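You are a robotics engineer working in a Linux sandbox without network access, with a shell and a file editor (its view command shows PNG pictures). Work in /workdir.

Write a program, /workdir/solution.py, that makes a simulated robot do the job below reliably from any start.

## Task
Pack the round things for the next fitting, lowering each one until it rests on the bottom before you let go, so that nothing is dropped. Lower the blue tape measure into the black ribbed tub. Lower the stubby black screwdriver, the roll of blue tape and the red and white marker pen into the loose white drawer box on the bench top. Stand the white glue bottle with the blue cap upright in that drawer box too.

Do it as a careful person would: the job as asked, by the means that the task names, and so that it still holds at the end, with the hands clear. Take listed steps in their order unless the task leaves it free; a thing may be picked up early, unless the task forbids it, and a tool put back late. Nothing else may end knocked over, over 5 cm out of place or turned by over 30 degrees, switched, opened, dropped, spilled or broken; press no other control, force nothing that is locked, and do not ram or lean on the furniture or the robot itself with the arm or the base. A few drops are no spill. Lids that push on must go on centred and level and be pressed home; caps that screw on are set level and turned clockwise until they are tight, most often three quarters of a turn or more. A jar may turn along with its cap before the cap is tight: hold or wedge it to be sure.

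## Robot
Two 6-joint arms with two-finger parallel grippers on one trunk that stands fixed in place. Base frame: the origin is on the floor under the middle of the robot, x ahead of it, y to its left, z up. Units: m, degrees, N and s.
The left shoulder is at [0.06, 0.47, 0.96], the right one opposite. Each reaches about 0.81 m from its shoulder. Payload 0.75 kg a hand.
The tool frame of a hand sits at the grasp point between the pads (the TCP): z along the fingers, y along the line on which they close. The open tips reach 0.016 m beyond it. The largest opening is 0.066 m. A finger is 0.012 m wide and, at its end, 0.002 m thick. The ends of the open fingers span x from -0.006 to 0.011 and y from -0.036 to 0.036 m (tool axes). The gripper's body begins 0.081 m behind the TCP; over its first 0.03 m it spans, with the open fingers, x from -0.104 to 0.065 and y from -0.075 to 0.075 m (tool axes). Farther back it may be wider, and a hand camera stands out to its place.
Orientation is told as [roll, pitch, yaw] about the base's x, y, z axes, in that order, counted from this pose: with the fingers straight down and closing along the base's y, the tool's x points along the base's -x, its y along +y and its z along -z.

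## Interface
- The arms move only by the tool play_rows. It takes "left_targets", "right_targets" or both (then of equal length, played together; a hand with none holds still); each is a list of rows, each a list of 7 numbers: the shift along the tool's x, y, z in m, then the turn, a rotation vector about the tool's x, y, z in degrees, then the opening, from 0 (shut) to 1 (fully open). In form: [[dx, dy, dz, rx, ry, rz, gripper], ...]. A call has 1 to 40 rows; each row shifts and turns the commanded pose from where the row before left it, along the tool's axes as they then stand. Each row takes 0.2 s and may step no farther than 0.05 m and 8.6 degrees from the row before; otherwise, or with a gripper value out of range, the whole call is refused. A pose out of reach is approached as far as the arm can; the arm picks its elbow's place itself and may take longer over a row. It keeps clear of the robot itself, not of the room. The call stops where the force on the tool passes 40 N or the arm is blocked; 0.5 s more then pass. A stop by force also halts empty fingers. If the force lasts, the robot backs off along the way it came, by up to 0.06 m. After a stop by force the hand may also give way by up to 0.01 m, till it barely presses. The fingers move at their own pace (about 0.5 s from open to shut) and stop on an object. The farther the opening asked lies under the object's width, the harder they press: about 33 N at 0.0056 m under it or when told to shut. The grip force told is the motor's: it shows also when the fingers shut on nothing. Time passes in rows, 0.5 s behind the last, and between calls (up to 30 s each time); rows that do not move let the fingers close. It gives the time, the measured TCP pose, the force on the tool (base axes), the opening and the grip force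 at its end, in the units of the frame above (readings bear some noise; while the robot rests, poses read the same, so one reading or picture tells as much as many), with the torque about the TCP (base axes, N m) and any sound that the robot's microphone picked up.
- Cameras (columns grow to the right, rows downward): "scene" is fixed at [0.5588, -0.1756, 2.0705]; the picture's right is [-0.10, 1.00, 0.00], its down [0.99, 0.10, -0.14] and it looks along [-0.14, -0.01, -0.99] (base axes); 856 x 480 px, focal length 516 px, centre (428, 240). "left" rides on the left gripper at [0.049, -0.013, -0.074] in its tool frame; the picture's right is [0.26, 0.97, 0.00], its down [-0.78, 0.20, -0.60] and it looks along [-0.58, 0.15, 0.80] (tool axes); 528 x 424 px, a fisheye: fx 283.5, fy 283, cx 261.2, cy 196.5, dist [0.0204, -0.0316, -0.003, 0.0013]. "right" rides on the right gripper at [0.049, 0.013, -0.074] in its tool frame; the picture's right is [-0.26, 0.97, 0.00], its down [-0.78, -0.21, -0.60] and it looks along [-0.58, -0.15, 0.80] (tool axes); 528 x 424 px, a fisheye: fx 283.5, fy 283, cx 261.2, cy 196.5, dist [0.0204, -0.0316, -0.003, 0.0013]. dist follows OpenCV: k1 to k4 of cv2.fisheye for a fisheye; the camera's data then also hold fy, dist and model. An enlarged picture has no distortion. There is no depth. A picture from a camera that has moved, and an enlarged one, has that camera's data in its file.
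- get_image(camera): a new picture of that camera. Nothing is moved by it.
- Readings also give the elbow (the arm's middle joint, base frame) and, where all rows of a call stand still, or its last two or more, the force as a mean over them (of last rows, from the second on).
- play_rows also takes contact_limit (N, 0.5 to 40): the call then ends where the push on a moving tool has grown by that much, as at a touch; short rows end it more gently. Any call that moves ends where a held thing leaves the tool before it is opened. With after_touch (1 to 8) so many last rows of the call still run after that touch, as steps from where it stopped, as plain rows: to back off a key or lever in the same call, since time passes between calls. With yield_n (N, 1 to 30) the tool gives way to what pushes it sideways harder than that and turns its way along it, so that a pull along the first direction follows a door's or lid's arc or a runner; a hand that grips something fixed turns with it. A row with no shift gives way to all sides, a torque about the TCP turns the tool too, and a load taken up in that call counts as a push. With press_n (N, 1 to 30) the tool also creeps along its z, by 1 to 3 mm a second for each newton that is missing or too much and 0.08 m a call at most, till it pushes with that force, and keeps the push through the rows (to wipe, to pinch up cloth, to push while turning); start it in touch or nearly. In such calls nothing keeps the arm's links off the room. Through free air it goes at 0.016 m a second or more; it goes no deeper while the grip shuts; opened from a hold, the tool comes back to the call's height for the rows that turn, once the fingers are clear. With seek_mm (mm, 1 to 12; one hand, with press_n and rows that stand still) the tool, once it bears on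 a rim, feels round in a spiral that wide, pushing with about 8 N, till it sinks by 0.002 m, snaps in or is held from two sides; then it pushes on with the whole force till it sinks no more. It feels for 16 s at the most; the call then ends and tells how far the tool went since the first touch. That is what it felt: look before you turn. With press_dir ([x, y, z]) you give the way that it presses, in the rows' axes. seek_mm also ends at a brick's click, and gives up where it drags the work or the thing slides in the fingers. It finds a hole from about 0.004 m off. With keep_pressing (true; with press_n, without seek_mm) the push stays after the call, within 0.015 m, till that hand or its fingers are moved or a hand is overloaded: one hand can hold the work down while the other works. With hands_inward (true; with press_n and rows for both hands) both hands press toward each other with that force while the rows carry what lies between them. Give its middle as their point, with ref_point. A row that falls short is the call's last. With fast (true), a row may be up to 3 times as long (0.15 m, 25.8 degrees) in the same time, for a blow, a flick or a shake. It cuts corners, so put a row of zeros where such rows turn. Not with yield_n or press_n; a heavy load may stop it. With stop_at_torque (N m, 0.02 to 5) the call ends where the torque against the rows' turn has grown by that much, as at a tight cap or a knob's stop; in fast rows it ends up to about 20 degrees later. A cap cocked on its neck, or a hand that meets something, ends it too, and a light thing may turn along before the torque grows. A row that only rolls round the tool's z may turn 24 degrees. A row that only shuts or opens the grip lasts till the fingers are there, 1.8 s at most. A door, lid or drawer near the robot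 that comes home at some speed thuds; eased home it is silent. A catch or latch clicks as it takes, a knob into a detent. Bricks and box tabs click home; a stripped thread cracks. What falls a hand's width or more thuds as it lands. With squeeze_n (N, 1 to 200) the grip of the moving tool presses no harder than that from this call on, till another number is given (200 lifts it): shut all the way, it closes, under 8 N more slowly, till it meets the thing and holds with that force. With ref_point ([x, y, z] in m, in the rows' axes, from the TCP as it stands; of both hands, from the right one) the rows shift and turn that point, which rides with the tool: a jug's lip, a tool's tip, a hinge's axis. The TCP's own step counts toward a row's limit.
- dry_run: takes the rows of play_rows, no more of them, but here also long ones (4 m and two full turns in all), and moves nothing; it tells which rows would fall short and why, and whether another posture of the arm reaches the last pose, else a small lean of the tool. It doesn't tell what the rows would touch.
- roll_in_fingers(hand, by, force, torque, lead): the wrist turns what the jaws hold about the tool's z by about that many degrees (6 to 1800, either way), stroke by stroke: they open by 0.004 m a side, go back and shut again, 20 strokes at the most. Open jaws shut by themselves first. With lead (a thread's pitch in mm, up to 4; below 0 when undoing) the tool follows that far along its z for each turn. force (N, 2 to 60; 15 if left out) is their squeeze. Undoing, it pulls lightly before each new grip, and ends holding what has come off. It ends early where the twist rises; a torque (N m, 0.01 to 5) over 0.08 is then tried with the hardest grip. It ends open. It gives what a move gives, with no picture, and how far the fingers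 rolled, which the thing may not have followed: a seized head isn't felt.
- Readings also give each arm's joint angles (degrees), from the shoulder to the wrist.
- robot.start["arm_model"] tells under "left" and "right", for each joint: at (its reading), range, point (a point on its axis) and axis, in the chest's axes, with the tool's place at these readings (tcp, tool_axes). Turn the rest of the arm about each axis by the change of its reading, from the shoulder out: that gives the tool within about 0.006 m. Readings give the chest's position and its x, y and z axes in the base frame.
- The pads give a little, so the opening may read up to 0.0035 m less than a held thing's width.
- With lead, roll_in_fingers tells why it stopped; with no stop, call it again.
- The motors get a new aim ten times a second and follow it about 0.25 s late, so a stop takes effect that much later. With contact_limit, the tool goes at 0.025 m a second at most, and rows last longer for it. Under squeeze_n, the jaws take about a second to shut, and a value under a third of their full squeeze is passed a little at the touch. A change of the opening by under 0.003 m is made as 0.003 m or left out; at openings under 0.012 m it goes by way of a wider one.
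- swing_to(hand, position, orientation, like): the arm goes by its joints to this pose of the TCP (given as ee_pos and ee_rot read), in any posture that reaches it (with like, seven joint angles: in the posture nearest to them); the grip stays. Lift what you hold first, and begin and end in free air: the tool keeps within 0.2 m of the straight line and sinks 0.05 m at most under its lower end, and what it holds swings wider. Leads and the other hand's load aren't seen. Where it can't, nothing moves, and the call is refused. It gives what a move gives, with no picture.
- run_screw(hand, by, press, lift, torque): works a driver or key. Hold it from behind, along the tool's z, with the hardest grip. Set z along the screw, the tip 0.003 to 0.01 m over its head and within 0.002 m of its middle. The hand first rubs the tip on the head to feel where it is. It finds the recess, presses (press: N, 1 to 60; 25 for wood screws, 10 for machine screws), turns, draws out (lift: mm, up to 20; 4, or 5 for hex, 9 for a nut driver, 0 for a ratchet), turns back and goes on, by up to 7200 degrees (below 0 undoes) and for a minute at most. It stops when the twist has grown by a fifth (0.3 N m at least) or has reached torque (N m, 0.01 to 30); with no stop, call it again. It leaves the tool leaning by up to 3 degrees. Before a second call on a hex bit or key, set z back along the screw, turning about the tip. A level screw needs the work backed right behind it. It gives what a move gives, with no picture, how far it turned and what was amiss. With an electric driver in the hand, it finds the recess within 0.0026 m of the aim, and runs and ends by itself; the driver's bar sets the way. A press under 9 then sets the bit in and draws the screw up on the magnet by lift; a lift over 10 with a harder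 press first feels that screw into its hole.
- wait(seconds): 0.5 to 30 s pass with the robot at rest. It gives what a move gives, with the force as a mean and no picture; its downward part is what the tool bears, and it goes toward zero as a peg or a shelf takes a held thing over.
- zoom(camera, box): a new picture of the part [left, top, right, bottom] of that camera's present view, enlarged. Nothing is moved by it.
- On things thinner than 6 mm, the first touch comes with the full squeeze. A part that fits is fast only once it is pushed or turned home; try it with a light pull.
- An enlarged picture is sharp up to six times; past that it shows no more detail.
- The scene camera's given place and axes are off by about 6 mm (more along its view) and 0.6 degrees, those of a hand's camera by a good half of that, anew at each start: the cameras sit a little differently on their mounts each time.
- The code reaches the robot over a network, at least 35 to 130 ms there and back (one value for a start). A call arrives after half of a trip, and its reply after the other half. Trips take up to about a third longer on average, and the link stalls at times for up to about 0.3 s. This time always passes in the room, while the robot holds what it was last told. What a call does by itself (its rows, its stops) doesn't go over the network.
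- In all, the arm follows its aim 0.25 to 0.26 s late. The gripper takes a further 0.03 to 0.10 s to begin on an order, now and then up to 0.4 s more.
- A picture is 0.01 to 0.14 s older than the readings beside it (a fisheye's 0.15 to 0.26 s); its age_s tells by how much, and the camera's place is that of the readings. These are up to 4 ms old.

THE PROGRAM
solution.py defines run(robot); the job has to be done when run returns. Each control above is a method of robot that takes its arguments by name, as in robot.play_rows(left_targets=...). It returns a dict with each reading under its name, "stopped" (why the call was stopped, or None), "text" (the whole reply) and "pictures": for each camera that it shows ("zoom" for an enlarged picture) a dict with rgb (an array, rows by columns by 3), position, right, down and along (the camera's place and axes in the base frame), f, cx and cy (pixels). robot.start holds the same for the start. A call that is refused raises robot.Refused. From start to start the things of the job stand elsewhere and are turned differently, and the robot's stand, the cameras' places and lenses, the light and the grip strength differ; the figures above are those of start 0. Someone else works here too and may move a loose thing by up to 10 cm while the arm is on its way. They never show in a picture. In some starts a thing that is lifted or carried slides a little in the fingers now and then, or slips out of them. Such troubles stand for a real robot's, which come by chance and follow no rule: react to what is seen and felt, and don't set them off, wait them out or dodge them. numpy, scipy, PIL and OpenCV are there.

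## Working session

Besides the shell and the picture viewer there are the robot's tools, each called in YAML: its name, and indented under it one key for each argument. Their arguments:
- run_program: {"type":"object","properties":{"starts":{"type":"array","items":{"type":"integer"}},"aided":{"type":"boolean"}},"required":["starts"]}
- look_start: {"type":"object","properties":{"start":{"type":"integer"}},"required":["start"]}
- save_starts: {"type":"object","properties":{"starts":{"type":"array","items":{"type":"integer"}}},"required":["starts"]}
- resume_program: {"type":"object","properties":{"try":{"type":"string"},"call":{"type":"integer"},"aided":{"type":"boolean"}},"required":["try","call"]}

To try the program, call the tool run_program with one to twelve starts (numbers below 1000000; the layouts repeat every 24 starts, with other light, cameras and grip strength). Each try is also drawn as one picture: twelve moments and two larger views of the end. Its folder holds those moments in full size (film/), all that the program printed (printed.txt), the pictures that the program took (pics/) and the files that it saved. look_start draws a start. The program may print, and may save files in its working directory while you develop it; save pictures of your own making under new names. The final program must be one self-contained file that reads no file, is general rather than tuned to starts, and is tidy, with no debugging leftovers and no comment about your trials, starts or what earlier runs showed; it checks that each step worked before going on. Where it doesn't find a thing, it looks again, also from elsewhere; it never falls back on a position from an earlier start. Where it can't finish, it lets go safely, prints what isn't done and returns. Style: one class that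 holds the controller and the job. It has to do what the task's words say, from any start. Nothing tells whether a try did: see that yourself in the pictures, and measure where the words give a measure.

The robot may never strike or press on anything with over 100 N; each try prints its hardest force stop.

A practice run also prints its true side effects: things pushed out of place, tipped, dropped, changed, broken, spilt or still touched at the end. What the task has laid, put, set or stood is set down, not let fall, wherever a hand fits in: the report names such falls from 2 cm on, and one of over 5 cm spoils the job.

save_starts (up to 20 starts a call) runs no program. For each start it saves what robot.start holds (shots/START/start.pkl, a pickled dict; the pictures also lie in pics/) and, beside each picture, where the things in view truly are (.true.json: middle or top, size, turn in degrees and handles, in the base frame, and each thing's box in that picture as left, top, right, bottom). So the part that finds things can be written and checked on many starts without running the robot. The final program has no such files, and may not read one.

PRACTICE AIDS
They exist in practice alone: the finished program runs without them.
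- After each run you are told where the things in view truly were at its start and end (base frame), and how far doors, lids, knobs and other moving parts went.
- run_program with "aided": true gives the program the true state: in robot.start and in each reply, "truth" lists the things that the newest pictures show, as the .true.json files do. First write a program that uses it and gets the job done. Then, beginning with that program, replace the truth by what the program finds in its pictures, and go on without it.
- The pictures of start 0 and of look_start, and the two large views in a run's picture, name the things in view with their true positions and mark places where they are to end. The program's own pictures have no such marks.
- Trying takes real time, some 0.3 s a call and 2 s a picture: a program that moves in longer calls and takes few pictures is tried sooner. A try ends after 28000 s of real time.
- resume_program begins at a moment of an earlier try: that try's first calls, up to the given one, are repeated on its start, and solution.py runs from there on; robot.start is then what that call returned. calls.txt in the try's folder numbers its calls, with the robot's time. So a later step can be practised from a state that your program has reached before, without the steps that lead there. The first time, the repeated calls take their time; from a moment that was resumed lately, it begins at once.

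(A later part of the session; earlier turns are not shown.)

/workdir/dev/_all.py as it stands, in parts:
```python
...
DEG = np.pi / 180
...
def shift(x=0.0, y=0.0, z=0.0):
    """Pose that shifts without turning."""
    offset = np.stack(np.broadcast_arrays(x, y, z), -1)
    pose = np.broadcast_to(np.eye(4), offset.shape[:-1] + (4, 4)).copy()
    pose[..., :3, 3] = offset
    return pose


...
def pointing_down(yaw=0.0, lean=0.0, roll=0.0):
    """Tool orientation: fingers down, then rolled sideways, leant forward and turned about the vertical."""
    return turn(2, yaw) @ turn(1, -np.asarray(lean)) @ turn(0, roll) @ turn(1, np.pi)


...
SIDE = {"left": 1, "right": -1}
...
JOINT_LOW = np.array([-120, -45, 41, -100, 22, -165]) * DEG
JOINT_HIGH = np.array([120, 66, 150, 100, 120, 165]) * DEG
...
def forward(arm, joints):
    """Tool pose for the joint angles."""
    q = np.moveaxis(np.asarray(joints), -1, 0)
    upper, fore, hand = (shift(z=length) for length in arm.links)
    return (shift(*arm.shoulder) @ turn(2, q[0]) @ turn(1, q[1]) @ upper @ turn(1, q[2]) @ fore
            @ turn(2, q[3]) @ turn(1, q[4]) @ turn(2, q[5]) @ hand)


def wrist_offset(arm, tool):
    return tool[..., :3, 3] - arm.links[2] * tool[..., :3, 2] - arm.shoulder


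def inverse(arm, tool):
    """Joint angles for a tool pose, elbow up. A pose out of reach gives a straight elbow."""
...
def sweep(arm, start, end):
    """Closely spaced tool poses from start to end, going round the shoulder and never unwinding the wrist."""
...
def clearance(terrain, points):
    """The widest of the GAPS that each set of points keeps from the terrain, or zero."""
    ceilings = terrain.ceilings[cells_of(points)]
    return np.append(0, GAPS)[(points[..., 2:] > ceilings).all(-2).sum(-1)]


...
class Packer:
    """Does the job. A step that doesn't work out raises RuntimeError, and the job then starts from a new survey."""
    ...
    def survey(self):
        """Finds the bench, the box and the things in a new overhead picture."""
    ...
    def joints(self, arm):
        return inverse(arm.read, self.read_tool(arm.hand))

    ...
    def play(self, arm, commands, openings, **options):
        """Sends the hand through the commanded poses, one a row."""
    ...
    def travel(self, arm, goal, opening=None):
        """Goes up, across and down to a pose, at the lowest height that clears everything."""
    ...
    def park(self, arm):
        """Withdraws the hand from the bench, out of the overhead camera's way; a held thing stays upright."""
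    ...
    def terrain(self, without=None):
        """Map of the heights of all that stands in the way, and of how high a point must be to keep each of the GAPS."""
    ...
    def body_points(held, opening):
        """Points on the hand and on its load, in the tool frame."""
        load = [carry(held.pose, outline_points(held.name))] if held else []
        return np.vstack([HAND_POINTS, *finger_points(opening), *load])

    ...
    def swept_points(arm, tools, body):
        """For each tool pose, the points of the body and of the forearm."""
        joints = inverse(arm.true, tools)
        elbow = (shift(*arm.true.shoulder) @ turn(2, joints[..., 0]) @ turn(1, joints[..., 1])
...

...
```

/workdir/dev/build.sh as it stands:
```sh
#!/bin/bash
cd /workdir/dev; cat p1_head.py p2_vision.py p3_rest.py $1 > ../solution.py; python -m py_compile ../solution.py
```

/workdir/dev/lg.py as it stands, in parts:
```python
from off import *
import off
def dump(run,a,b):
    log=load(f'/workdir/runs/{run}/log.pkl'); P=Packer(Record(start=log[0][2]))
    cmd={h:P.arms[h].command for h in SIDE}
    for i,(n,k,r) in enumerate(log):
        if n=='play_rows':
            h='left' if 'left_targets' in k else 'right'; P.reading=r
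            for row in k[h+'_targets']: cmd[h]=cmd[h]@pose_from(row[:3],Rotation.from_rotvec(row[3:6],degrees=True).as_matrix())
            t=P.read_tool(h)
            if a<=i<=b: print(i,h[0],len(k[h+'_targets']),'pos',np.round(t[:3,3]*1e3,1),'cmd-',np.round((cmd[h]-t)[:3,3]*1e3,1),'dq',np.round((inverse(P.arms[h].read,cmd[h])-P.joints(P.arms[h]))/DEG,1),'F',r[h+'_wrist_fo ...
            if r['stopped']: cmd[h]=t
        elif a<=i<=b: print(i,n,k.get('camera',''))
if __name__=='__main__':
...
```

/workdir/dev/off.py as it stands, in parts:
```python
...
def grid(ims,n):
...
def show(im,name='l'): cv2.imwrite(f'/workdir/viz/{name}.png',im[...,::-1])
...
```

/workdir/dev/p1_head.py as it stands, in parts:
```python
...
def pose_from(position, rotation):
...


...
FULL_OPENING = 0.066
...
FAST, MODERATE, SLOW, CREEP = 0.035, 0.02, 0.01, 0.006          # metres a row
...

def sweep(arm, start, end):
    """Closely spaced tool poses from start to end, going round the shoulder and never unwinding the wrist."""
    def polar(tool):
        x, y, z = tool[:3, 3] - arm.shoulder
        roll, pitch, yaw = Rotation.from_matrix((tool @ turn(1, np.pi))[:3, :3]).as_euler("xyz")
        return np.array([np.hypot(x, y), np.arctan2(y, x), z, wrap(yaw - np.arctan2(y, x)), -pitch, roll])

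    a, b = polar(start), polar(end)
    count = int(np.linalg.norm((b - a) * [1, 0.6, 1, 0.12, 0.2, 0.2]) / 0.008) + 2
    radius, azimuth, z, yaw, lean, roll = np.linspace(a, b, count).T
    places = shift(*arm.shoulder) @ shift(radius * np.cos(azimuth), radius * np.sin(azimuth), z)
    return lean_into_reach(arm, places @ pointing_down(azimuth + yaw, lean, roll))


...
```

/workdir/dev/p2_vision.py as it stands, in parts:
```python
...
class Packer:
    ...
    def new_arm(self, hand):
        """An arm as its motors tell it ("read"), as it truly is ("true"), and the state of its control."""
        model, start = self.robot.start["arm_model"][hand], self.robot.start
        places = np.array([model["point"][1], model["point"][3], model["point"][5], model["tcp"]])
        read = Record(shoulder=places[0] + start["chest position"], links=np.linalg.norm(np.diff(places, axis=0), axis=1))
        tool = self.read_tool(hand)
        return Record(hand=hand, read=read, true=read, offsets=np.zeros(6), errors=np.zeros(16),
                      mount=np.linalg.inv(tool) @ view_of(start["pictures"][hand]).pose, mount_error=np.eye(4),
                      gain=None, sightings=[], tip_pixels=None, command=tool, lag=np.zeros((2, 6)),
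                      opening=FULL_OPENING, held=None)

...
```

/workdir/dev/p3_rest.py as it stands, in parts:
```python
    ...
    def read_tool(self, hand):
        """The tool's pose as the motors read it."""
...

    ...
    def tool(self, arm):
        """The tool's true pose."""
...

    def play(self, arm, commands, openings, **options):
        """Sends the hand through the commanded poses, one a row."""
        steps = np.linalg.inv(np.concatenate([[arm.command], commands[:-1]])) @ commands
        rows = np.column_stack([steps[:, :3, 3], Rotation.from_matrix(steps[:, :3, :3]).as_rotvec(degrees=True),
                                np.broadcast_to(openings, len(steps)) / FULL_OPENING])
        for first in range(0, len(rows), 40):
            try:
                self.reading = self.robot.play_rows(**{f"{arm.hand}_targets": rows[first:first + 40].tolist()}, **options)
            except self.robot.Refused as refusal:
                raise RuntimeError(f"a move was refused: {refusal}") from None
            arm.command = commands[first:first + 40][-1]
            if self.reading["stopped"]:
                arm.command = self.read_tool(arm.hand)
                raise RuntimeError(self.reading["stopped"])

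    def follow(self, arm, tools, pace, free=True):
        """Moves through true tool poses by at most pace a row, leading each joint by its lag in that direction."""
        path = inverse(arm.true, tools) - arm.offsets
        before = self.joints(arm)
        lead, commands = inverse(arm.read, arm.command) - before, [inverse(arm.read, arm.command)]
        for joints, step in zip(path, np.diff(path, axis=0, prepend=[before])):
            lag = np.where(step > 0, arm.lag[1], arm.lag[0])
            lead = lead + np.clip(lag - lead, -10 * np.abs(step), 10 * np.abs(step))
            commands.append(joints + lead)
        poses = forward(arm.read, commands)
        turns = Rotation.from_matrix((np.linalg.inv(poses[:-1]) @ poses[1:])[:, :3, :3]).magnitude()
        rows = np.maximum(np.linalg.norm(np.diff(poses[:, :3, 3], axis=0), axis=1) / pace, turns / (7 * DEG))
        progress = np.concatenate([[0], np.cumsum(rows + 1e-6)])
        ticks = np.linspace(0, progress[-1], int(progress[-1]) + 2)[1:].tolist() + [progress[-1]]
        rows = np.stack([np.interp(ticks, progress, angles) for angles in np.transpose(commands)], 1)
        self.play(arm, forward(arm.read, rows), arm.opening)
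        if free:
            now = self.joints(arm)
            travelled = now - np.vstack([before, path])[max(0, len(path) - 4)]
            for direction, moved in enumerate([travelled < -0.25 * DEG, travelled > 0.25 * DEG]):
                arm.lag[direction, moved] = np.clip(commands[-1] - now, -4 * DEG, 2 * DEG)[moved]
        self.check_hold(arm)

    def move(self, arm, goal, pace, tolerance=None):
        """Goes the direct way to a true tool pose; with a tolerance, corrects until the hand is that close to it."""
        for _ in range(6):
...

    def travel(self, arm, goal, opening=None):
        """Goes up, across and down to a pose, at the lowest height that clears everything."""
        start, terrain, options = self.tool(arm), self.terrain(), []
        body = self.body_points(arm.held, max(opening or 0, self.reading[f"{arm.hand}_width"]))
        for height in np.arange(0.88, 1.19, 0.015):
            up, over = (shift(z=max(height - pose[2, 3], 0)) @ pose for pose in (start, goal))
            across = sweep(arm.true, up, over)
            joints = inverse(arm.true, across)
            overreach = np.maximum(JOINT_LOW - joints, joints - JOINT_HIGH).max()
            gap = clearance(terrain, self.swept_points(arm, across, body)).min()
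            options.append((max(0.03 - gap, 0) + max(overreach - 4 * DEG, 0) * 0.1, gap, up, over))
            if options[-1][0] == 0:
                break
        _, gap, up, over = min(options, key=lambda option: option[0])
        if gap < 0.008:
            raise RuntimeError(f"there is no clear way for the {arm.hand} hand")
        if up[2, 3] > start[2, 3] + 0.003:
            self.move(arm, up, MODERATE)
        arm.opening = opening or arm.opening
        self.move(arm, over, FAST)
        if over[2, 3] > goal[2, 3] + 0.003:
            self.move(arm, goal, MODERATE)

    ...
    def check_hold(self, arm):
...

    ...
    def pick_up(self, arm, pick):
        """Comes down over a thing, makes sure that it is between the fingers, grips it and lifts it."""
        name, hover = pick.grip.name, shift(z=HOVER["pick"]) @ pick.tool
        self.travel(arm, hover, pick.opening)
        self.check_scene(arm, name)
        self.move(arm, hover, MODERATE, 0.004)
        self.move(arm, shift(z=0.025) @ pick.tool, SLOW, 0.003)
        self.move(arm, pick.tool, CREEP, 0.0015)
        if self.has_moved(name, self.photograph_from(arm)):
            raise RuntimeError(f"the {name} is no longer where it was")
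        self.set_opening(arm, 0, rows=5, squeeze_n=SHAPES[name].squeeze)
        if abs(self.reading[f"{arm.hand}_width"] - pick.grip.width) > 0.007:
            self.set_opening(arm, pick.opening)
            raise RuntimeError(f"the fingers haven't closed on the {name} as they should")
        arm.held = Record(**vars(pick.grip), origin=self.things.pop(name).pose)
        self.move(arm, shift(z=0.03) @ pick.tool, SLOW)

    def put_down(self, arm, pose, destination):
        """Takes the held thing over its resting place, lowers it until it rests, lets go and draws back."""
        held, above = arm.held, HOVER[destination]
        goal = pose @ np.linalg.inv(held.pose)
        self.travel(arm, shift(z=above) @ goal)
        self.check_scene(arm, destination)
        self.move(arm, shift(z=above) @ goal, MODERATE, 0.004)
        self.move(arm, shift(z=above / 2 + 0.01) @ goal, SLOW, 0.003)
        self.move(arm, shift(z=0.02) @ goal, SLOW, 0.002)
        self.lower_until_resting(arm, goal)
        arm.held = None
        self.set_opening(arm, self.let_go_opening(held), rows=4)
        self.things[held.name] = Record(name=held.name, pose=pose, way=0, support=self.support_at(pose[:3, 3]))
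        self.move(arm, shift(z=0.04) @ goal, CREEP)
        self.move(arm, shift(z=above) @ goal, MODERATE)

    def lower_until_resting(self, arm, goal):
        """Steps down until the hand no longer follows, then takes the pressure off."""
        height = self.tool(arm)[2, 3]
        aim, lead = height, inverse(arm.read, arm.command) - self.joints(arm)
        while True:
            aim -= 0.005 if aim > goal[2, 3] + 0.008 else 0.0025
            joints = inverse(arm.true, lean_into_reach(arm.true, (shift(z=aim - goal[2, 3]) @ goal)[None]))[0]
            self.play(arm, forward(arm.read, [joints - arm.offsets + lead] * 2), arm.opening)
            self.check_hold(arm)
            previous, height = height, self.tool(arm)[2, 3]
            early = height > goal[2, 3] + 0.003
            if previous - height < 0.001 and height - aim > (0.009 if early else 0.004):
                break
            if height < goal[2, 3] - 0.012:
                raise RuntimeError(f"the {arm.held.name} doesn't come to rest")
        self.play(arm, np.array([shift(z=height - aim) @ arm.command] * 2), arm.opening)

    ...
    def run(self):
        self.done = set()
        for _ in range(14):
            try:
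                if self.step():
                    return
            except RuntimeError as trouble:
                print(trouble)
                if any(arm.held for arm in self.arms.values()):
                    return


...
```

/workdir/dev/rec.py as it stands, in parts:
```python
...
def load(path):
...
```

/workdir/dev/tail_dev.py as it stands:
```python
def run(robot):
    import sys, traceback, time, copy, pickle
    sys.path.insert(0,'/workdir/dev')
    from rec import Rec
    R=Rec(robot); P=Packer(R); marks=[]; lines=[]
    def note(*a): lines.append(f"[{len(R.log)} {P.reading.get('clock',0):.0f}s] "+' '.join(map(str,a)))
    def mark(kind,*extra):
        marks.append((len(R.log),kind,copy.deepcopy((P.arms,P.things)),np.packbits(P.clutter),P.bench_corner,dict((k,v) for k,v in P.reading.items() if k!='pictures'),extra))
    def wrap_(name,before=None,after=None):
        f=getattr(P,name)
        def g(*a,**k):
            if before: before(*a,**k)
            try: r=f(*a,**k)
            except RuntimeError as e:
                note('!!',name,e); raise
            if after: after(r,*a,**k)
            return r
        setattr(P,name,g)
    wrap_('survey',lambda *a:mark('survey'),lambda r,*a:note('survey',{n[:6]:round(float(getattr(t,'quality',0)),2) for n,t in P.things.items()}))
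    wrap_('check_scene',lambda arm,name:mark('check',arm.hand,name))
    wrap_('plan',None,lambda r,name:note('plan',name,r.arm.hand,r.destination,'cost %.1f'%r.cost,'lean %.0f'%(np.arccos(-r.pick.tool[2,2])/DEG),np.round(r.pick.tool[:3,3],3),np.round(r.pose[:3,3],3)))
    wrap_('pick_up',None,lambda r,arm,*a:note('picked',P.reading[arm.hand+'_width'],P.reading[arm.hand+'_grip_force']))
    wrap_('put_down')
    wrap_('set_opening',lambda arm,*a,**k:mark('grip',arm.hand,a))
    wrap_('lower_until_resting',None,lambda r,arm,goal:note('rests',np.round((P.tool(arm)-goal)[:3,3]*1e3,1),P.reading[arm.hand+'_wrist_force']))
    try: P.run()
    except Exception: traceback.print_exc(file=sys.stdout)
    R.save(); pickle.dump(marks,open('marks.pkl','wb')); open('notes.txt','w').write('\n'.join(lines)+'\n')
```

```bash
cd /workdir/dev; cat > tail_fr.py <<'E'


def run(robot):
    import sys, traceback, time, copy, pickle
    P=Packer(robot); rng=np.random.default_rng(int(robot.start['left_ee_pos'][0]*1e4)); D=[]
    print(robot.dry_run(left_targets=[[0,0,0.01,0,0,0,1]])['text'][:400])
    for h,arm in P.arms.items():
        r=robot.swing_to(hand=h,position=P.reading[h+'_ee_pos'],orientation=P.reading[h+'_ee_rot'],like=P.reading[h+'_joint angles'])
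        print(h,robot.start[h+'_ee_pos'],robot.start[h+'_ee_rot'],r[h+'_ee_pos'],r[h+'_ee_rot'],r['clock'],r['stopped']); P.reading=r
    for arm in P.arms.values(): P.park(arm)
    P.survey()
    def go(arm,goal,pace,kind):
        path=sweep(arm.read,arm.command,goal); n=int(max(np.linalg.norm(np.diff(path[:,:3,3],axis=0),axis=1).sum()/pace,1))
        idx=np.linspace(0,len(path)-1,n+1)[1:]; J=inverse(arm.read,path); J=np.stack([np.interp(idx,np.arange(len(J)),a) for a in J.T],1)
        q0=P.joints(arm); c0=inverse(arm.read,arm.command); P.play(arm,forward(arm.read,np.vstack([J,J[-1:]])),arm.opening)
        D.append((kind,arm.hand,pace,np.vstack([c0,J]),q0,P.joints(arm),P.reading[arm.hand+'_wrist_force']))
    for h,arm in P.arms.items():
        ter=P.terrain(); body=P.body_points(None,0.066); n=0
        while n<9:
            x,y=rng.uniform(.28,.66),SIDE[h]*rng.uniform(0,.45); az=np.arctan2(y-arm.read.shoulder[1],x-.06)
            g=shift(x,y,0.87)@pointing_down(az+rng.uniform(-1,1),rng.choice([0,14,28,40])*DEG); j=inverse(arm.read,g)
            if (j<JOINT_LOW).any() or (j>JOINT_HIGH).any() or clearance(ter,P.swept_points(arm,np.array([g,shift(z=.05)@g,shift(z=.1)@g]),body)).min()<0.025: continue
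            n+=1
            try:
                P.travel(arm,shift(z=.1)@g)
                go(arm,shift(z=.1)@g,.01,'sync')
                go(arm,shift(z=.05)@g,.01,'down'); go(arm,shift(z=.02)@g,.006,'down')
                for k in (.015,.01,.008,.006,.004): go(arm,shift(z=k)@g,.006,'step')
                go(arm,shift(z=.004)@g,.006,'still')
                go(arm,shift(z=.06)@g,.01,'up'); go(arm,shift(z=.1)@g,.01,'up')
            except RuntimeError as e: print(e)
        P.park(arm)
    pickle.dump(D,open('fr.pkl','wb'))
E
./build.sh tail_fr.py
```

```text
(no output)
```

run_program:
  starts: [0,3,7]
  aided: true

```text
start 0: the program ran to its end; ended at 307 s after 227 calls; force stops 0; side effects: none; picture: runs/010_start0/film.png
truly, at the start (base frame, m): tape measure middle [0.579, -0.294, 0.853], turned 94.0 degrees; ribbed tub middle [0.382, -0.168, 0.855], turned -4.0 degrees; stubby screwdriver middle [0.455, -0.418, 0.836], turned 84.0 degrees; drawer box middle [0.65, 0.05, 0.87], turned -90.0 degrees; masking tape middle [0.359, 0.338, 0.832], turned -177.0 degrees; marker pen middle [0.352, 0.017, 0.829], turned -23.0 degrees; glue bottle middle [0.523, 0.384, 0.902], turned -99.0 degrees; glue bottle cap middle [0.523, 0.384, 0.976], turned -99.0 degrees
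truly, at the end (base frame, m): tape measure middle [0.579, -0.294, 0.853], turned 94.0 degrees; ribbed tub middle [0.382, -0.168, 0.855], turned -4.0 degrees; stubby screwdriver middle [0.455, -0.418, 0.836], turned 84.0 degrees; drawer box middle [0.65, 0.05, 0.87], turned -90.0 degrees; masking tape middle [0.359, 0.338, 0.832], turned -177.0 degrees; marker pen middle [0.352, 0.017, 0.829], turned -23.0 degrees; glue bottle middle [0.523, 0.384, 0.902], turned -99.0 degrees; glue bottle cap middle [0.523, 0.384, 0.976], turned -99.0 degrees
truly, parts that move: right release lever of the drawer box slides from 0 (shut) to 4 (open) mm: -0 at the start, -0 to -0 on the way, -0 at the end
every row is in reach
left [0.2779, 0.0837, 1.1166] [0.5, 0.3, 0.0] [0.2781, 0.0833, 1.1152] [0.6, 0.4, 0.0] 0.9 None
right [0.2531, -0.657, 1.1386] [1.0, 1.1, 0.0] [0.2532, -0.6569, 1.1386] [1.0, 1.1, 0.0] 1.7 None

start 3: the program ran to its end; ended at 321 s after 229 calls; force stops 0; side effects: none; picture: runs/010_start3/film.png
truly, at the start (base frame, m): tape measure middle [0.594, -0.292, 0.853], turned -95.0 degrees; ribbed tub middle [0.38, -0.131, 0.855], turned 108.0 degrees; stubby screwdriver middle [0.34, -0.388, 0.836], turned 100.0 degrees; drawer box middle [0.65, 0.05, 0.87], turned -90.0 degrees; masking tape middle [0.381, 0.345, 0.832], turned 174.0 degrees; marker pen middle [0.401, 0.071, 0.829], turned -103.0 degrees; glue bottle middle [0.515, 0.415, 0.902], turned -88.0 degrees; third runner screw middle [0.645, -0.645, 0.847], slid to 0.0 (shut 0.0, open 0.012); glue bottle cap middle [0.515, 0.415, 0.976], turned -88.0 degrees; side panel middle [0.645, -0.55, 0.835], turned -90.0 degrees
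truly, at the end (base frame, m): tape measure middle [0.594, -0.292, 0.853], turned -95.0 degrees; ribbed tub middle [0.38, -0.131, 0.855], turned 108.0 degrees; stubby screwdriver middle [0.34, -0.388, 0.836], turned 100.0 degrees; drawer box middle [0.65, 0.05, 0.87], turned -90.0 degrees; masking tape middle [0.381, 0.345, 0.832], turned 174.0 degrees; marker pen middle [0.401, 0.071, 0.829], turned -103.0 degrees; glue bottle middle [0.515, 0.415, 0.902], turned -88.0 degrees; glue bottle cap middle [0.515, 0.415, 0.976], turned -88.0 degrees
truly, parts that move: third runner screw slides from 0 (shut) to 12 (open) mm: 0 at the start, 0 to 0 on the way, 0 at the end; right release lever of the drawer box slides from 0 (shut) to 4 (open) mm: -0 at the start, -0 to -0 on the way, -0 at the end
every row is in reach
left [0.2655, 0.1183, 1.1162] [0.6, 0.3, -0.1] [0.2657, 0.1181, 1.1153] [0.8, 0.4, 0.0] 0.9 None
right [0.3308, -0.7152, 1.1018] [1.3, 1.7, 0.0] [0.331, -0.7156, 1.1008] [1.3, 1.8, 0.0] 1.7 None

start 7: the program ran to its end; ended at 299 s after 229 calls; force stops 0; side effects: none; picture: runs/010_start7/film.png
truly, at the start (base frame, m): tape measure middle [0.399, -0.281, 0.853], turned 170.0 degrees; ribbed tub middle [0.304, -0.166, 0.855], turned -174.0 degrees; stubby screwdriver middle [0.444, -0.376, 0.836], turned -168.0 degrees; drawer box middle [0.6, 0.05, 0.87], turned -90.0 degrees; masking tape middle [0.324, 0.349, 0.832], turned -141.0 degrees; marker pen middle [0.311, 0.002, 0.829], turned 118.0 degrees; glue bottle middle [0.498, 0.436, 0.902], turned -17.0 degrees; glue bottle cap middle [0.498, 0.436, 0.976], turned -17.0 degrees
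truly, at the end (base frame, m): tape measure middle [0.399, -0.281, 0.853], turned 170.0 degrees; ribbed tub middle [0.304, -0.166, 0.855], turned -174.0 degrees; stubby screwdriver middle [0.444, -0.376, 0.836], turned -168.0 degrees; drawer box middle [0.6, 0.05, 0.87], turned -90.0 degrees; masking tape middle [0.324, 0.349, 0.832], turned -141.0 degrees; marker pen middle [0.311, 0.002, 0.829], turned 118.0 degrees; glue bottle middle [0.498, 0.436, 0.902], turned -17.0 degrees; glue bottle cap middle [0.498, 0.436, 0.976], turned -17.0 degrees
every row is in reach
left [0.2577, 0.1327, 1.1164] [0.5, 0.5, 0.0] [0.2581, 0.1326, 1.1157] [0.6, 0.5, 0.0] 0.8 None
right [0.2705, -0.1053, 1.1165] [-0.6, 0.3, 0.0] [0.2705, -0.1047, 1.1152] [-0.7, 0.5, 0.0] 1.6 None
```

```bash
cd /workdir/dev; cat > fr4.py <<'E'
from off import *
np.set_printoptions(suppress=True,linewidth=200,precision=2)
arm=Record(shoulder=np.zeros(3),links=np.array([0.31,0.3,0.2]))
D=[(i,*d) for i in (0,3,7) for d in pickle.load(open(f'/workdir/runs/010_start{i}/fr.pkl','rb'))]
for d in D[:20]+D[90:100]:
    i,kind,h,pace,c,q0,q,F=d
    print(kind,h[0],np.round(q/DEG),'dc',(c[-1]-c[0])[[1,2,4]]/DEG,'moved',(q-q0)[[1,2,4]]/DEG,'dq',(c[-1]-q)/DEG,'dp',np.round((forward(arm,c[-1])-forward(arm,q))[:3,3]*1e3,1))
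ims=[]
for j in range(6):
    im=np.full((300,420,3),255,np.uint8)
    for y in range(-4,3): cv2.line(im,(0,int(110-y*45)),(420,int(110-y*45)),(0,0,0) if y==0 else (220,220,220))
    for i,kind,h,pace,cq,q0,q,F in D:
        d=(cq[-1]-cq[0])[j]/DEG; moved=(q-q0)[j]/DEG
        if abs(moved)<0.15 or moved*d<0 or kind=='sync': continue
        t=forward(arm,q); az=np.array([np.cos(q[0]),np.sin(q[0]),0]); r=(t[:3,3]-0.17*t[:3,2])@az; re=arm.links[0]*np.sin(q[1])
        x=[r,(r+0.5*re)/1.2,r-re,q[4]/4,0.25+t[:3,2]@az/2,0.25+q[5]/12][j]
        k=[0,3,7].index(i)*2+(h=='left')
        cv2.circle(im,(int(x*700),int(110-(cq[-1]-q)[j]/DEG*45)),2,(255,40*k,0) if d>0 else (0,40*k,255),-1 if kind!='step' else 1)
    cv2.putText(im,str(j),(5,20),0,0.7,(0,0,0)); ims.append(im)
show(grid(ims,3))
E
python fr4.py
```

```text
sync l [-49.  36.  62.   0.  82.  42.] dc [0. 0. 0.] moved [ 0.01 -0.07 -0.08] dq [ 0.17  0.08 -1.48 -0.23  0.54 -0.16] dp [ 3.3 -2.9  7. ]
down l [-49.  39.  67.   0.  75.  41.] dc [ 2.05  6.41 -8.46] moved [ 2.39  4.73 -7.63] dq [-0.02 -0.26  0.2  -0.05 -0.29 -0.07] dp [-0.1 -0.4  1.2]
down l [-49.  40.  71.   0.  70.  41.] dc [ 1.86  2.91 -4.77] moved [ 1.67  3.41 -5.08] dq [-0.01 -0.07 -0.31 -0.05  0.02  0.05] dp [ 0.9 -1.4  2.1]
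step l [-49.  41.  71.   0.  69.  41.] dc [ 0.35  0.42 -0.77] moved [ 0.41  0.33 -0.59] dq [-0.02 -0.13 -0.21 -0.04 -0.16  0.04] dp [ 1.  -1.6  2.1]
step l [-49.  41.  71.   0.  68.  41.] dc [ 0.36  0.4  -0.77] moved [ 0.49  0.27 -0.9 ] dq [-0.02 -0.25 -0.08 -0.05 -0.02  0.04] dp [ 0.3 -0.9  2.5]
step l [-49.  41.  71.   0.  68.  41.] dc [ 0.15  0.16 -0.31] moved [ 0.11  0.18 -0.29] dq [-0.   -0.22 -0.1  -0.05 -0.04  0.05] dp [ 0.5 -0.9  2.3]
step l [-49.  41.  72.   0.  68.  41.] dc [ 0.15  0.15 -0.3 ] moved [ 0.06  0.24 -0.31] dq [-0.01 -0.13 -0.19 -0.05 -0.04  0.05] dp [ 0.7 -1.2  2. ]
step l [-49.  41.  72.  -0.  67.  41.] dc [ 0.15  0.15 -0.3 ] moved [ 0.13  0.11 -0.17] dq [-0.03 -0.11 -0.15  0.03 -0.17 -0.  ] dp [ 0.9 -1.3  1.6]
still l [-49.  41.  72.   0.  67.  41.] dc [-0.  0.  0.] moved [ 0.05 -0.02  0.05] dq [-0.   -0.15 -0.13 -0.04 -0.21  0.05] dp [ 1.  -1.4  1.9]
up l [-49.  41.  67.   0.  76.  41.] dc [-3.54 -5.32  8.86] moved [-0.91 -4.95  8.55] dq [-0.   -2.78 -0.49 -0.01  0.09  0.08] dp [ 2.6 -3.1 25.7]
up l [-49.  39.  62.   0.  83.  41.] dc [-1.53 -5.3   6.82] moved [-1.78 -4.96  6.67] dq [ 0.01 -2.53 -0.83 -0.08  0.24  0.1 ] dp [ 1.6 -2.2 25.4]
sync l [-40.  34.  67.  -0.  81. -42.] dc [ 1.65 -0.45 -0.1 ] moved [ 0.05 -0.08 -0.32] dq [ 0.09 -0.98 -0.55  0.    0.18 -0.03] dp [ 1.7 -0.5 10.7]
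down l [-40.  35.  72.  -0.  73. -42.] dc [ 2.31  6.17 -8.47] moved [ 1.6   5.4  -7.84] dq [-0.   -0.27  0.22  0.05 -0.44 -0.13] dp [ 0.6 -0.3  1.1]
down l [-40.  37.  75.  -0.  68. -42.] dc [ 2.    2.82 -4.82] moved [ 1.98  2.91 -5.03] dq [-0.01 -0.25  0.13  0.06 -0.23 -0.15] dp [ 0.4 -0.2  1.4]
step l [-40.  38.  75.  -0.  67. -42.] dc [ 0.37  0.41 -0.78] moved [ 0.33  0.34 -0.6 ] dq [-0.02 -0.21  0.2   0.13 -0.42 -0.18] dp [ 0.7 -0.2  0.7]
step l [-40.  38.  76.  -0.  66. -42.] dc [ 0.39  0.39 -0.78] moved [ 0.35  0.51 -0.94] dq [ 0.   -0.17  0.08  0.06 -0.27 -0.13] dp [ 0.7 -0.3  1. ]
step l [-40.  38.  76.  -0.  66. -42.] dc [ 0.16  0.15 -0.31] moved [ 0.4  -0.05 -0.28] dq [-0.06 -0.42  0.28  0.13 -0.3  -0.23] dp [-0.1 -0.1  2. ]
step l [-40.  38.  76.  -0.  66. -42.] dc [ 0.16  0.15 -0.31] moved [ 0.05  0.23 -0.21] dq [-0.03 -0.31  0.2   0.05 -0.39 -0.16] dp [ 0.5 -0.5  1.5]
step l [-40.  39.  76.  -0.  65. -42.] dc [ 0.16  0.15 -0.31] moved [ 0.16  0.3  -0.46] dq [-0.03 -0.3   0.05  0.05 -0.24 -0.16] dp [ 0.8 -0.7  2.2]
still l [-40.  39.  77.  -0.  65. -42.] dc [ 0.  0. -0.] moved [-0.    0.06 -0.06] dq [-0.03 -0.3  -0.02  0.05 -0.18 -0.16] dp [ 0.9 -0.8  2.5]
down l [ -69.   12.  123.   57.   46. -114.] dc [ 4.5   2.17 -3.81] moved [ 4.48  2.16 -3.75] dq [-0.25  0.3   0.08  0.34 -0.01 -0.3 ] dp [-0.8 -0.6 -1.5]
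step l [ -69.   13.  124.   58.   46. -115.] dc [ 0.81  0.3  -0.59] moved [ 0.91  0.26 -0.52] dq [-0.22  0.21  0.12  0.37 -0.08 -0.28] dp [-0.8 -0.6 -1.2]
step l [ -69.   14.  124.   59.   45. -116.] dc [ 0.83  0.28 -0.57] moved [ 0.67  0.39 -0.74] dq [-0.24  0.37  0.01  0.29  0.09 -0.27] dp [-0.7 -0.5 -1.6]
step l [ -69.   14.  124.   59.   45. -117.] dc [ 0.34  0.11 -0.23] moved [ 0.27  0.08 -0.12] dq [-0.24  0.44  0.04  0.41 -0.02 -0.34] dp [-0.7 -0.7 -2. ]
step l [ -69.   14.  124.   60.   45. -117.] dc [ 0.34  0.11 -0.22] moved [ 0.36  0.14 -0.21] dq [-0.23  0.42  0.    0.39 -0.03 -0.36] dp [-0.6 -0.9 -1.8]
step l [ -69.   15.  124.   60.   44. -118.] dc [ 0.34  0.1  -0.22] moved [ 0.28  0.11 -0.2 ] dq [-0.24  0.49 -0.01  0.45 -0.05 -0.45] dp [-0.6 -1.  -2.1]
still l [ -69.   15.  124.   60.   44. -118.] dc [ 0.  0. -0.] moved [-0.03  0.1  -0.1 ] dq [-0.25  0.52 -0.11  0.34  0.05 -0.41] dp [-0.5 -1.2 -1.9]
up l [ -69.    8.  121.   51.   51. -104.] dc [-8.51 -3.93  7.  ] moved [-6.62 -3.23  6.71] dq [-0.2  -1.38 -0.8   0.13  0.34  0.11] dp [ 1.6 -4.9 11.8]
up l [-69.   4. 117.  47.  57. -97.] dc [-4.6  -4.06  5.7 ] moved [-4.61 -3.96  5.74] dq [-0.09 -1.36 -0.89  0.04  0.29  0.31] dp [ 1.4 -3.6 12.3]
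sync r [ 13.  21.  89.  26.  55. -63.] dc [ 1.37 -0.38  0.  ] moved [ 1.21 -0.4  -0.04] dq [-0.02  0.04 -1.24  0.21  0.04  0.13] dp [5.8 1.8 7.3]
```

View /workdir/viz/l.png

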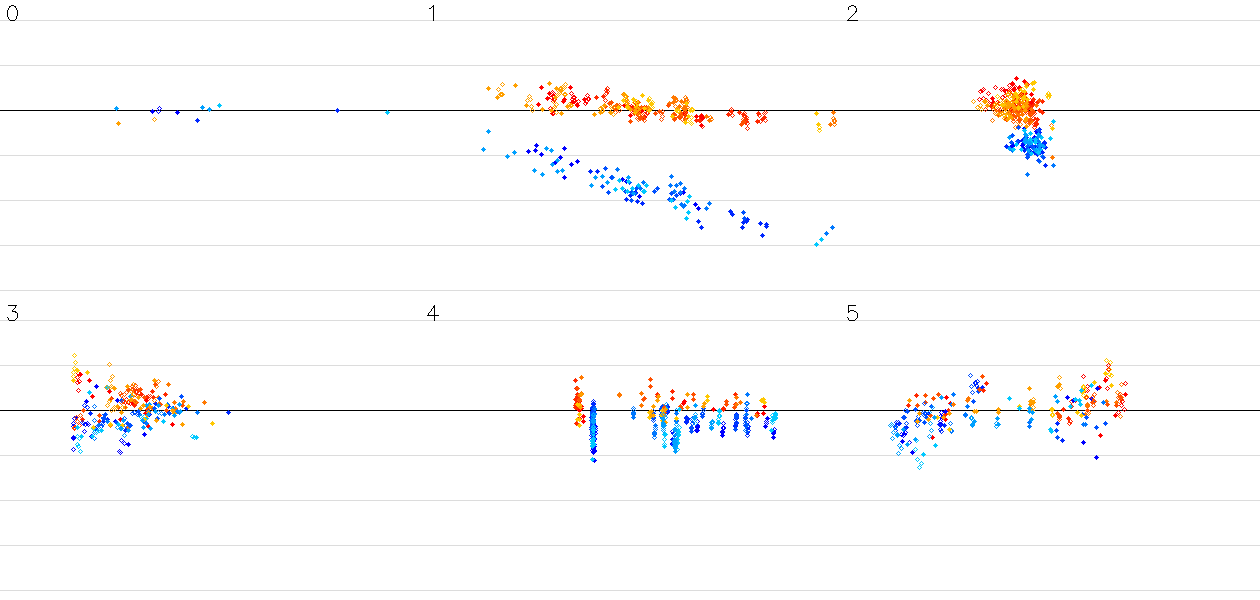

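```bash
cd /workdir/dev; cat > fr5.py <<'E'
from off import *
np.set_printoptions(suppress=True,linewidth=200,precision=2)
arm=Record(shoulder=np.zeros(3),links=np.array([0.31,0.3,0.2]))
D=[(i,*d) for i in (0,3,7) for d in pickle.load(open(f'/workdir/runs/010_start{i}/fr.pkl','rb'))]
for j in range(6):
  for s in (-1,1):
    X=[];Y=[]
    for i,kind,h,pace,cq,q0,q,F in D:
        d=(cq[-1]-cq[0])[j]/DEG; moved=(q-q0)[j]/DEG
        if moved*s<0.15 or moved*d<0 or kind=='sync': continue
        X.append([1,np.sin(q[1]),np.hypot(*wrist_offset(arm,forward(arm,q))[:2])]); Y.append((cq[-1]-q)[j]/DEG)
    X=np.array(X);Y=np.array(Y)
    if len(Y)<3: print(j,s,Y); continue
    o=f'{j} {s} {len(Y)} mean {Y.mean():.2f} sd {Y.std():.2f}'
    for cols in ([0,1],[0,2]):
        c=np.linalg.lstsq(X[:,cols],Y,rcond=None)[0]; o+=f' | {c} {np.std(Y-X[:,cols]@c):.2f}'
    print(o)
E
python fr5.py
```

```text
0 -1 7 mean -0.00 sd 0.06 | [ 0.   -0.05] 0.05 | [ 0.04 -0.15] 0.05
0 1 6 mean -0.12 sd 0.14 | [-0.14  0.27] 0.11 | [-0.36  0.86] 0.11
1 -1 108 mean -1.78 sd 0.51 | [-1.33 -1.85] 0.19 | [ 0.05 -5.31] 0.20
1 1 354 mean 0.03 sd 0.20 | [ 0.23 -0.67] 0.14 | [ 0.59 -1.65] 0.14
2 -1 107 mean -0.77 sd 0.20 | [-0.74 -0.09] 0.20 | [-0.67 -0.27] 0.20
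2 1 275 mean 0.10 sd 0.23 | [ 0.15 -0.16] 0.23 | [ 0.24 -0.41] 0.23
3 -1 122 mean -0.25 sd 0.30 | [-0.21 -0.2 ] 0.29 | [-0.26  0.03] 0.30
3 1 136 mean 0.22 sd 0.34 | [0.21 0.05] 0.34 | [ 0.37 -0.47] 0.34
4 -1 359 mean -0.35 sd 0.26 | [-0.42  0.2 ] 0.26 | [-0.46  0.32] 0.26
4 1 108 mean 0.11 sd 0.22 | [0.06 0.21] 0.21 | [-0.09  0.56] 0.21
5 -1 143 mean -0.21 sd 0.40 | [-0.24  0.14] 0.39 | [-0.46  0.79] 0.39
5 1 131 mean 0.20 sd 0.33 | [0.17 0.15] 0.33 | [0.18 0.07] 0.33
```

```bash
cd /workdir/dev; python - <<'E'
s=open('p1_head.py').read()
s=s.replace('''def sweep(arm''','''def trailing(joints, direction):
    """How far each joint comes to rest behind its command, from friction and weight, after moving in that direction."""
    weight = np.sin(joints[1])
    return np.where(direction > 0, [0.1, 0.23 - 0.67 * weight, 0.1, 0.2, 0.1, 0.1],
                    [-0.1, -1.33 - 1.85 * weight, -0.77, -0.2, -0.35, -0.1]) * DEG


def sweep(arm''')
open('p1_head.py','w').write(s)
s=open('p2_vision.py').read()
s=s.replace("command=tool, lag=np.zeros((2, 6)),","command=tool, adrift=True,")
open('p2_vision.py','w').write(s)
s=open('p3_rest.py').read()
a=s.index('    def play('); b=s.index('    def travel(')
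s=s[:a]+'''    def play(self, arm, commands, openings, **options):
        """Sends the hand through the commanded poses, one a row."""
        steps = np.linalg.inv(np.concatenate([[arm.command], commands[:-1]])) @ commands
        rows = np.column_stack([steps[:, :3, 3], Rotation.from_matrix(steps[:, :3, :3]).as_rotvec(degrees=True),
                                np.broadcast_to(openings, len(steps)) / FULL_OPENING])
        for first in range(0, len(rows), 40):
            self.reading = self.robot.play_rows(**{f"{arm.hand}_targets": rows[first:first + 40].tolist()}, **options)
            arm.command = commands[first:first + 40][-1]
            if self.reading["stopped"]:
                arm.command, arm.adrift = self.read_tool(arm.hand), True
                raise RuntimeError(self.reading["stopped"])
        self.check_hold(arm)

    def anchor(self, arm):
        """Rows count from the commanded pose, which is unknown at first and after a stop. This sets it, in free air."""
        hand, now = arm.hand, self.reading
        arm.command = self.read_tool(hand)
        self.reading = self.robot.swing_to(hand=hand, position=now[f"{hand}_ee_pos"], orientation=now[f"{hand}_ee_rot"],
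                                           like=now[f"{hand}_joint angles"])
        arm.adrift = False

    def move(self, arm, goal, pace, extra_lead=0):
        """Goes the direct way to a true tool pose by at most pace a row, leading each joint by as much as it trails.

        Gives the angles by which the joints have missed.
        """
        path = inverse(arm.true, sweep(arm.true, self.tool(arm), goal)) - arm.offsets
        commands = [inverse(arm.read, arm.command)]
        lead = commands[0] - self.joints(arm)
        for joints, step in zip(path[1:], np.diff(path, axis=0)):
            lead = lead + np.clip(trailing(joints, step) + extra_lead - lead, -10 * np.abs(step), 10 * np.abs(step))
            commands.append(joints + lead)
        poses = forward(arm.read, commands)
        turns = Rotation.from_matrix((np.linalg.inv(poses[:-1]) @ poses[1:])[:, :3, :3]).magnitude()
        rows = np.maximum(np.linalg.norm(np.diff(poses[:, :3, 3], axis=0), axis=1) / pace, turns / (7 * DEG))
        progress = np.concatenate([[0], np.cumsum(rows + 1e-6)])
        ticks = np.linspace(0, progress[-1], int(progress[-1]) + 2)[1:].tolist() + [progress[-1]]
        rows = np.stack([np.interp(ticks, progress, angles) for angles in np.transpose(commands)], 1)
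        self.play(arm, forward(arm.read, rows), arm.opening)
        return path[-1] - self.joints(arm)

    def descend(self, arm, goal, heights):
        """Comes straight down to these heights over the goal, making up at each for the miss at the one before."""
        extra_lead = np.zeros(6)
        for height in heights:
            extra_lead += 0.7 * self.move(arm, shift(z=height) @ goal, SLOW if height > 0.02 else CREEP, extra_lead)
            if np.linalg.norm((shift(z=height) @ goal - self.tool(arm))[:3, 3]) > 0.009:
                raise RuntimeError(f"something is in the way of the {arm.hand} hand")

'''+s[b:]
s=s.replace('''            self.move(arm, up, MODERATE)
        arm.opening''','''            self.move(arm, up, MODERATE)
        if arm.adrift:
            self.anchor(arm)
        arm.opening''')
s=s.replace('''        self.move(arm, hover, MODERATE, 0.004)
        self.move(arm, shift(z=0.025) @ pick.tool, SLOW, 0.003)
        self.move(arm, pick.tool, CREEP, 0.0015)
''','''        self.descend(arm, pick.tool, (0.048, 0.025, 0.01, 0))
''')
s=s.replace('''        self.move(arm, shift(z=above) @ goal, MODERATE, 0.004)
        self.move(arm, shift(z=above / 2 + 0.01) @ goal, SLOW, 0.003)
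        self.move(arm, shift(z=0.02) @ goal, SLOW, 0.002)
''','''        self.descend(arm, goal, np.linspace(above, 0.03, 4)[1:])
''')
s=s.replace('''            self.play(arm, forward(arm.read, [joints - arm.offsets + lead] * 2), arm.opening)
            self.check_hold(arm)
''','''            self.play(arm, forward(arm.read, [joints - arm.offsets + lead] * 2), arm.opening)
''')
s=s.replace("except RuntimeError as trouble:","except (RuntimeError, self.robot.Refused) as trouble:")
open('p3_rest.py','w').write(s)
s=open('tail_dev.py').read()
s=s.replace("    wrap_('put_down')\n","    wrap_('put_down')\n    wrap_('descend',None,lambda r,arm,goal,hs:note('descended',np.round((P.tool(arm)-shift(z=hs[-1])@goal)[:3,3]*1e3,1),P.reading[arm.hand+'_wrist_force']))\n")
open('tail_dev.py','w').write(s)
s=open('lg.py').read()
s=s.replace("        elif a<=i<=b: print(i,n,k.get('camera',''))","        else:\n            if n=='swing_to': cmd[k['hand']]=pose_from(k['position'],Rotation.from_euler('xyz',k['orientation'],degrees=True).as_matrix())@pointing_down()\n            if a<=i<=b and n!='zoom': print(i,n,k.get('camera',''))")
open('lg.py','w').write(s)
E
./build.sh tail_dev.py
```

```text
(no output)
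```

run_program:
  starts: [0]
  aided: true

```text
start 0: the program ran to its end; ended at 376 s after 265 calls; force stops 0; side effects: none; picture: runs/011_start0/film.png
truly, at the start (base frame, m): tape measure middle [0.579, -0.294, 0.853], turned 94.0 degrees; ribbed tub middle [0.382, -0.168, 0.855], turned -4.0 degrees; stubby screwdriver middle [0.455, -0.418, 0.836], turned 84.0 degrees; drawer box middle [0.65, 0.05, 0.87], turned -90.0 degrees; masking tape middle [0.359, 0.338, 0.832], turned -177.0 degrees; marker pen middle [0.352, 0.017, 0.829], turned -23.0 degrees; glue bottle middle [0.523, 0.384, 0.902], turned -99.0 degrees; glue bottle cap middle [0.523, 0.384, 0.976], turned -99.0 degrees
truly, at the end (base frame, m): tape measure middle [0.385, -0.167, 0.857], turned 30.0 degrees; ribbed tub middle [0.382, -0.168, 0.855], turned -4.0 degrees; stubby screwdriver middle [0.686, 0.194, 0.844], turned 0.0 degrees; drawer box middle [0.65, 0.05, 0.87], turned -90.0 degrees; masking tape middle [0.608, 0.06, 0.84], turned -119.0 degrees; marker pen middle [0.605, 0.154, 0.837], turned -16.0 degrees; glue bottle middle [0.578, 0.229, 0.91], turned -102.0 degrees; glue bottle cap middle [0.578, 0.229, 0.984], turned -102.0 degrees
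truly, parts that move: left release lever of the drawer box slides from 0 (shut) to 4 (open) mm: -0 at the start, -0 to -0 on the way, -0 at the end; first runner screw slides from 0 (shut) to 12 (open) mm: 0 at the start, 0 to 0 on the way, 0 at the end; second runner screw slides from 0 (shut) to 12 (open) mm: 0 at the start, 0 to 0 on the way, 0 at the end; right release lever of the drawer box slides from 0 (shut) to 4 (open) mm: -0 at the start, -0 to -0 on the way, -0 at the end; drill battery release button turns from 0 (shut) to 12 (open) degrees: -0 at the start, -0 to -0 on the way, -0 at the end; drill chuck turns from 0 (shut) to 360 (open) degrees: 0 at the start, 0 to 0 on the way, 0 at the end; third runner screw slides from 0 (shut) to 12 (open) mm: 0 at the start, 0 to 0 on the way, 0 at the end; third nail slides from 0 (shut) to 14 (open) mm: 0 at the start, 0 to 0 on the way, 0 at the end
```

```bash
cd /workdir; cat runs/011_start0/notes.txt
```

```text
[9 8s] survey {'box': 0.85, 'tape r': 0.94, 'marker': 0.89, 'glue b': 0.76, 'screwd': 0.75, 'tape m': 0.69, 'tub': 0.61}
[24 35s] survey {'box': 0.86, 'tape r': 0.94, 'marker': 0.89, 'glue b': 0.76, 'screwd': 0.75, 'tape m': 0.69, 'tub': 0.62}
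[39 61s] survey {'box': 0.86, 'tape r': 0.94, 'marker': 0.89, 'glue b': 0.76, 'screwd': 0.74, 'tape m': 0.69, 'tub': 0.61}
[39 61s] plan tape measure right tub cost 1.7 lean 14 [ 0.582 -0.283  0.869] [ 0.385 -0.16   0.827]
[46 75s] descended [-0.8 -0.2 -3.1] [7.6, 2.1, 4.4]
[49 79s] picked 0.0315 32.2
[57 90s] descended [0.7 0.2 0. ] [3.1, 1.7, 4.6]
[69 102s] rests [ 1.1  0.6 -5.8] [1.3, 1.3, 3.7]
[77 111s] survey {'box': 0.86, 'tape r': 0.94, 'marker': 0.89, 'glue b': 0.76, 'screwd': 0.75, 'tub': 0.63}
[77 111s] plan screwdriver right bench cost 6.6 lean 28 [ 0.457 -0.434  0.843] [ 0.345 -0.045  0.836]
[84 128s] descended [-0.3  0.3 -0. ] [3.2, -0.2, 5.5]
[87 132s] picked 0.034 32.1
[95 143s] descended [ 0.3 -0.6 -0.3] [0.0, 4.8, 5.0]
[105 153s] rests [ 0.8 -0.4 -0.8] [-0.8, 3.0, 7.2]
[114 162s] survey {'box': 0.85, 'tape r': 0.94, 'marker': 0.89, 'screwd': 0.78, 'glue b': 0.76, 'tub': 0.63}
[114 162s] plan screwdriver left box cost 6.2 lean 40 [ 0.321 -0.045  0.843] [0.687 0.204 0.847]
[122 180s] descended [ 0.1 -1.   0. ] [0.0, -0.5, 5.0]
[125 184s] picked 0.034 32.3
[133 196s] descended [-1.1  0.5 -0.3] [1.2, -2.3, 4.8]
[144 207s] rests [ 1.4  0.2 -3.5] [-10.5, 5.8, 3.9]
[152 218s] survey {'box': 0.86, 'tape r': 0.94, 'marker': 0.89, 'screwd': 0.88, 'glue b': 0.76, 'tub': 0.63}
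[152 218s] plan tape roll left box cost 5.0 lean 34 [0.403 0.359 0.844] [0.603 0.071 0.831]
[159 234s] descended [0.1 0.1 0.4] [1.1, 0.2, 5.3]
[162 238s] picked 0.0164 23.7
[170 250s] descended [ 0.7 -1.1  1.9] [-21.6, 16.1, -0.7]
[182 262s] rests [ 1.9 -0.7 -3.1] [-13.5, 10.2, 1.5]
[190 273s] survey {'box': 0.85, 'tape r': 0.91, 'marker': 0.89, 'screwd': 0.88, 'glue b': 0.75, 'tub': 0.63}
[190 273s] plan marker left box cost 2.0 lean 28 [0.355 0.025 0.84 ] [0.603 0.167 0.84 ]
[197 288s] descended [ 0.4 -0.1  0. ] [1.4, -1.8, 5.8]
[200 293s] picked 0.0155 32.6
[207 303s] descended [0.4 1.3 0.2] [0.0, 1.0, 4.6]
[219 315s] rests [ 0.7 -1.3 -3.7] [-10.1, 6.1, 2.8]
[227 326s] survey {'box': 0.86, 'tape r': 0.91, 'screwd': 0.88, 'marker': 0.87, 'glue b': 0.76, 'tub': 0.63}
[227 326s] plan glue bottle left box cost 0.0 lean 30 [0.519 0.394 0.966] [0.578 0.239 0.831]
[234 340s] descended [ 0.1 -0.3  0.8] [1.9, 1.1, 7.1]
[237 344s] picked 0.0273 19.0
[245 354s] descended [ 1.5  0.7 -2. ] [21.4, -12.7, 0.6]
[258 367s] rests [-2.3  0.8  5.8] [-3.6, 3.2, -10.2]
[266 376s] survey {'box': 0.86, 'tape r': 0.91, 'screwd': 0.88, 'marker': 0.88, 'glue b': 0.7, 'tub': 0.63}
```

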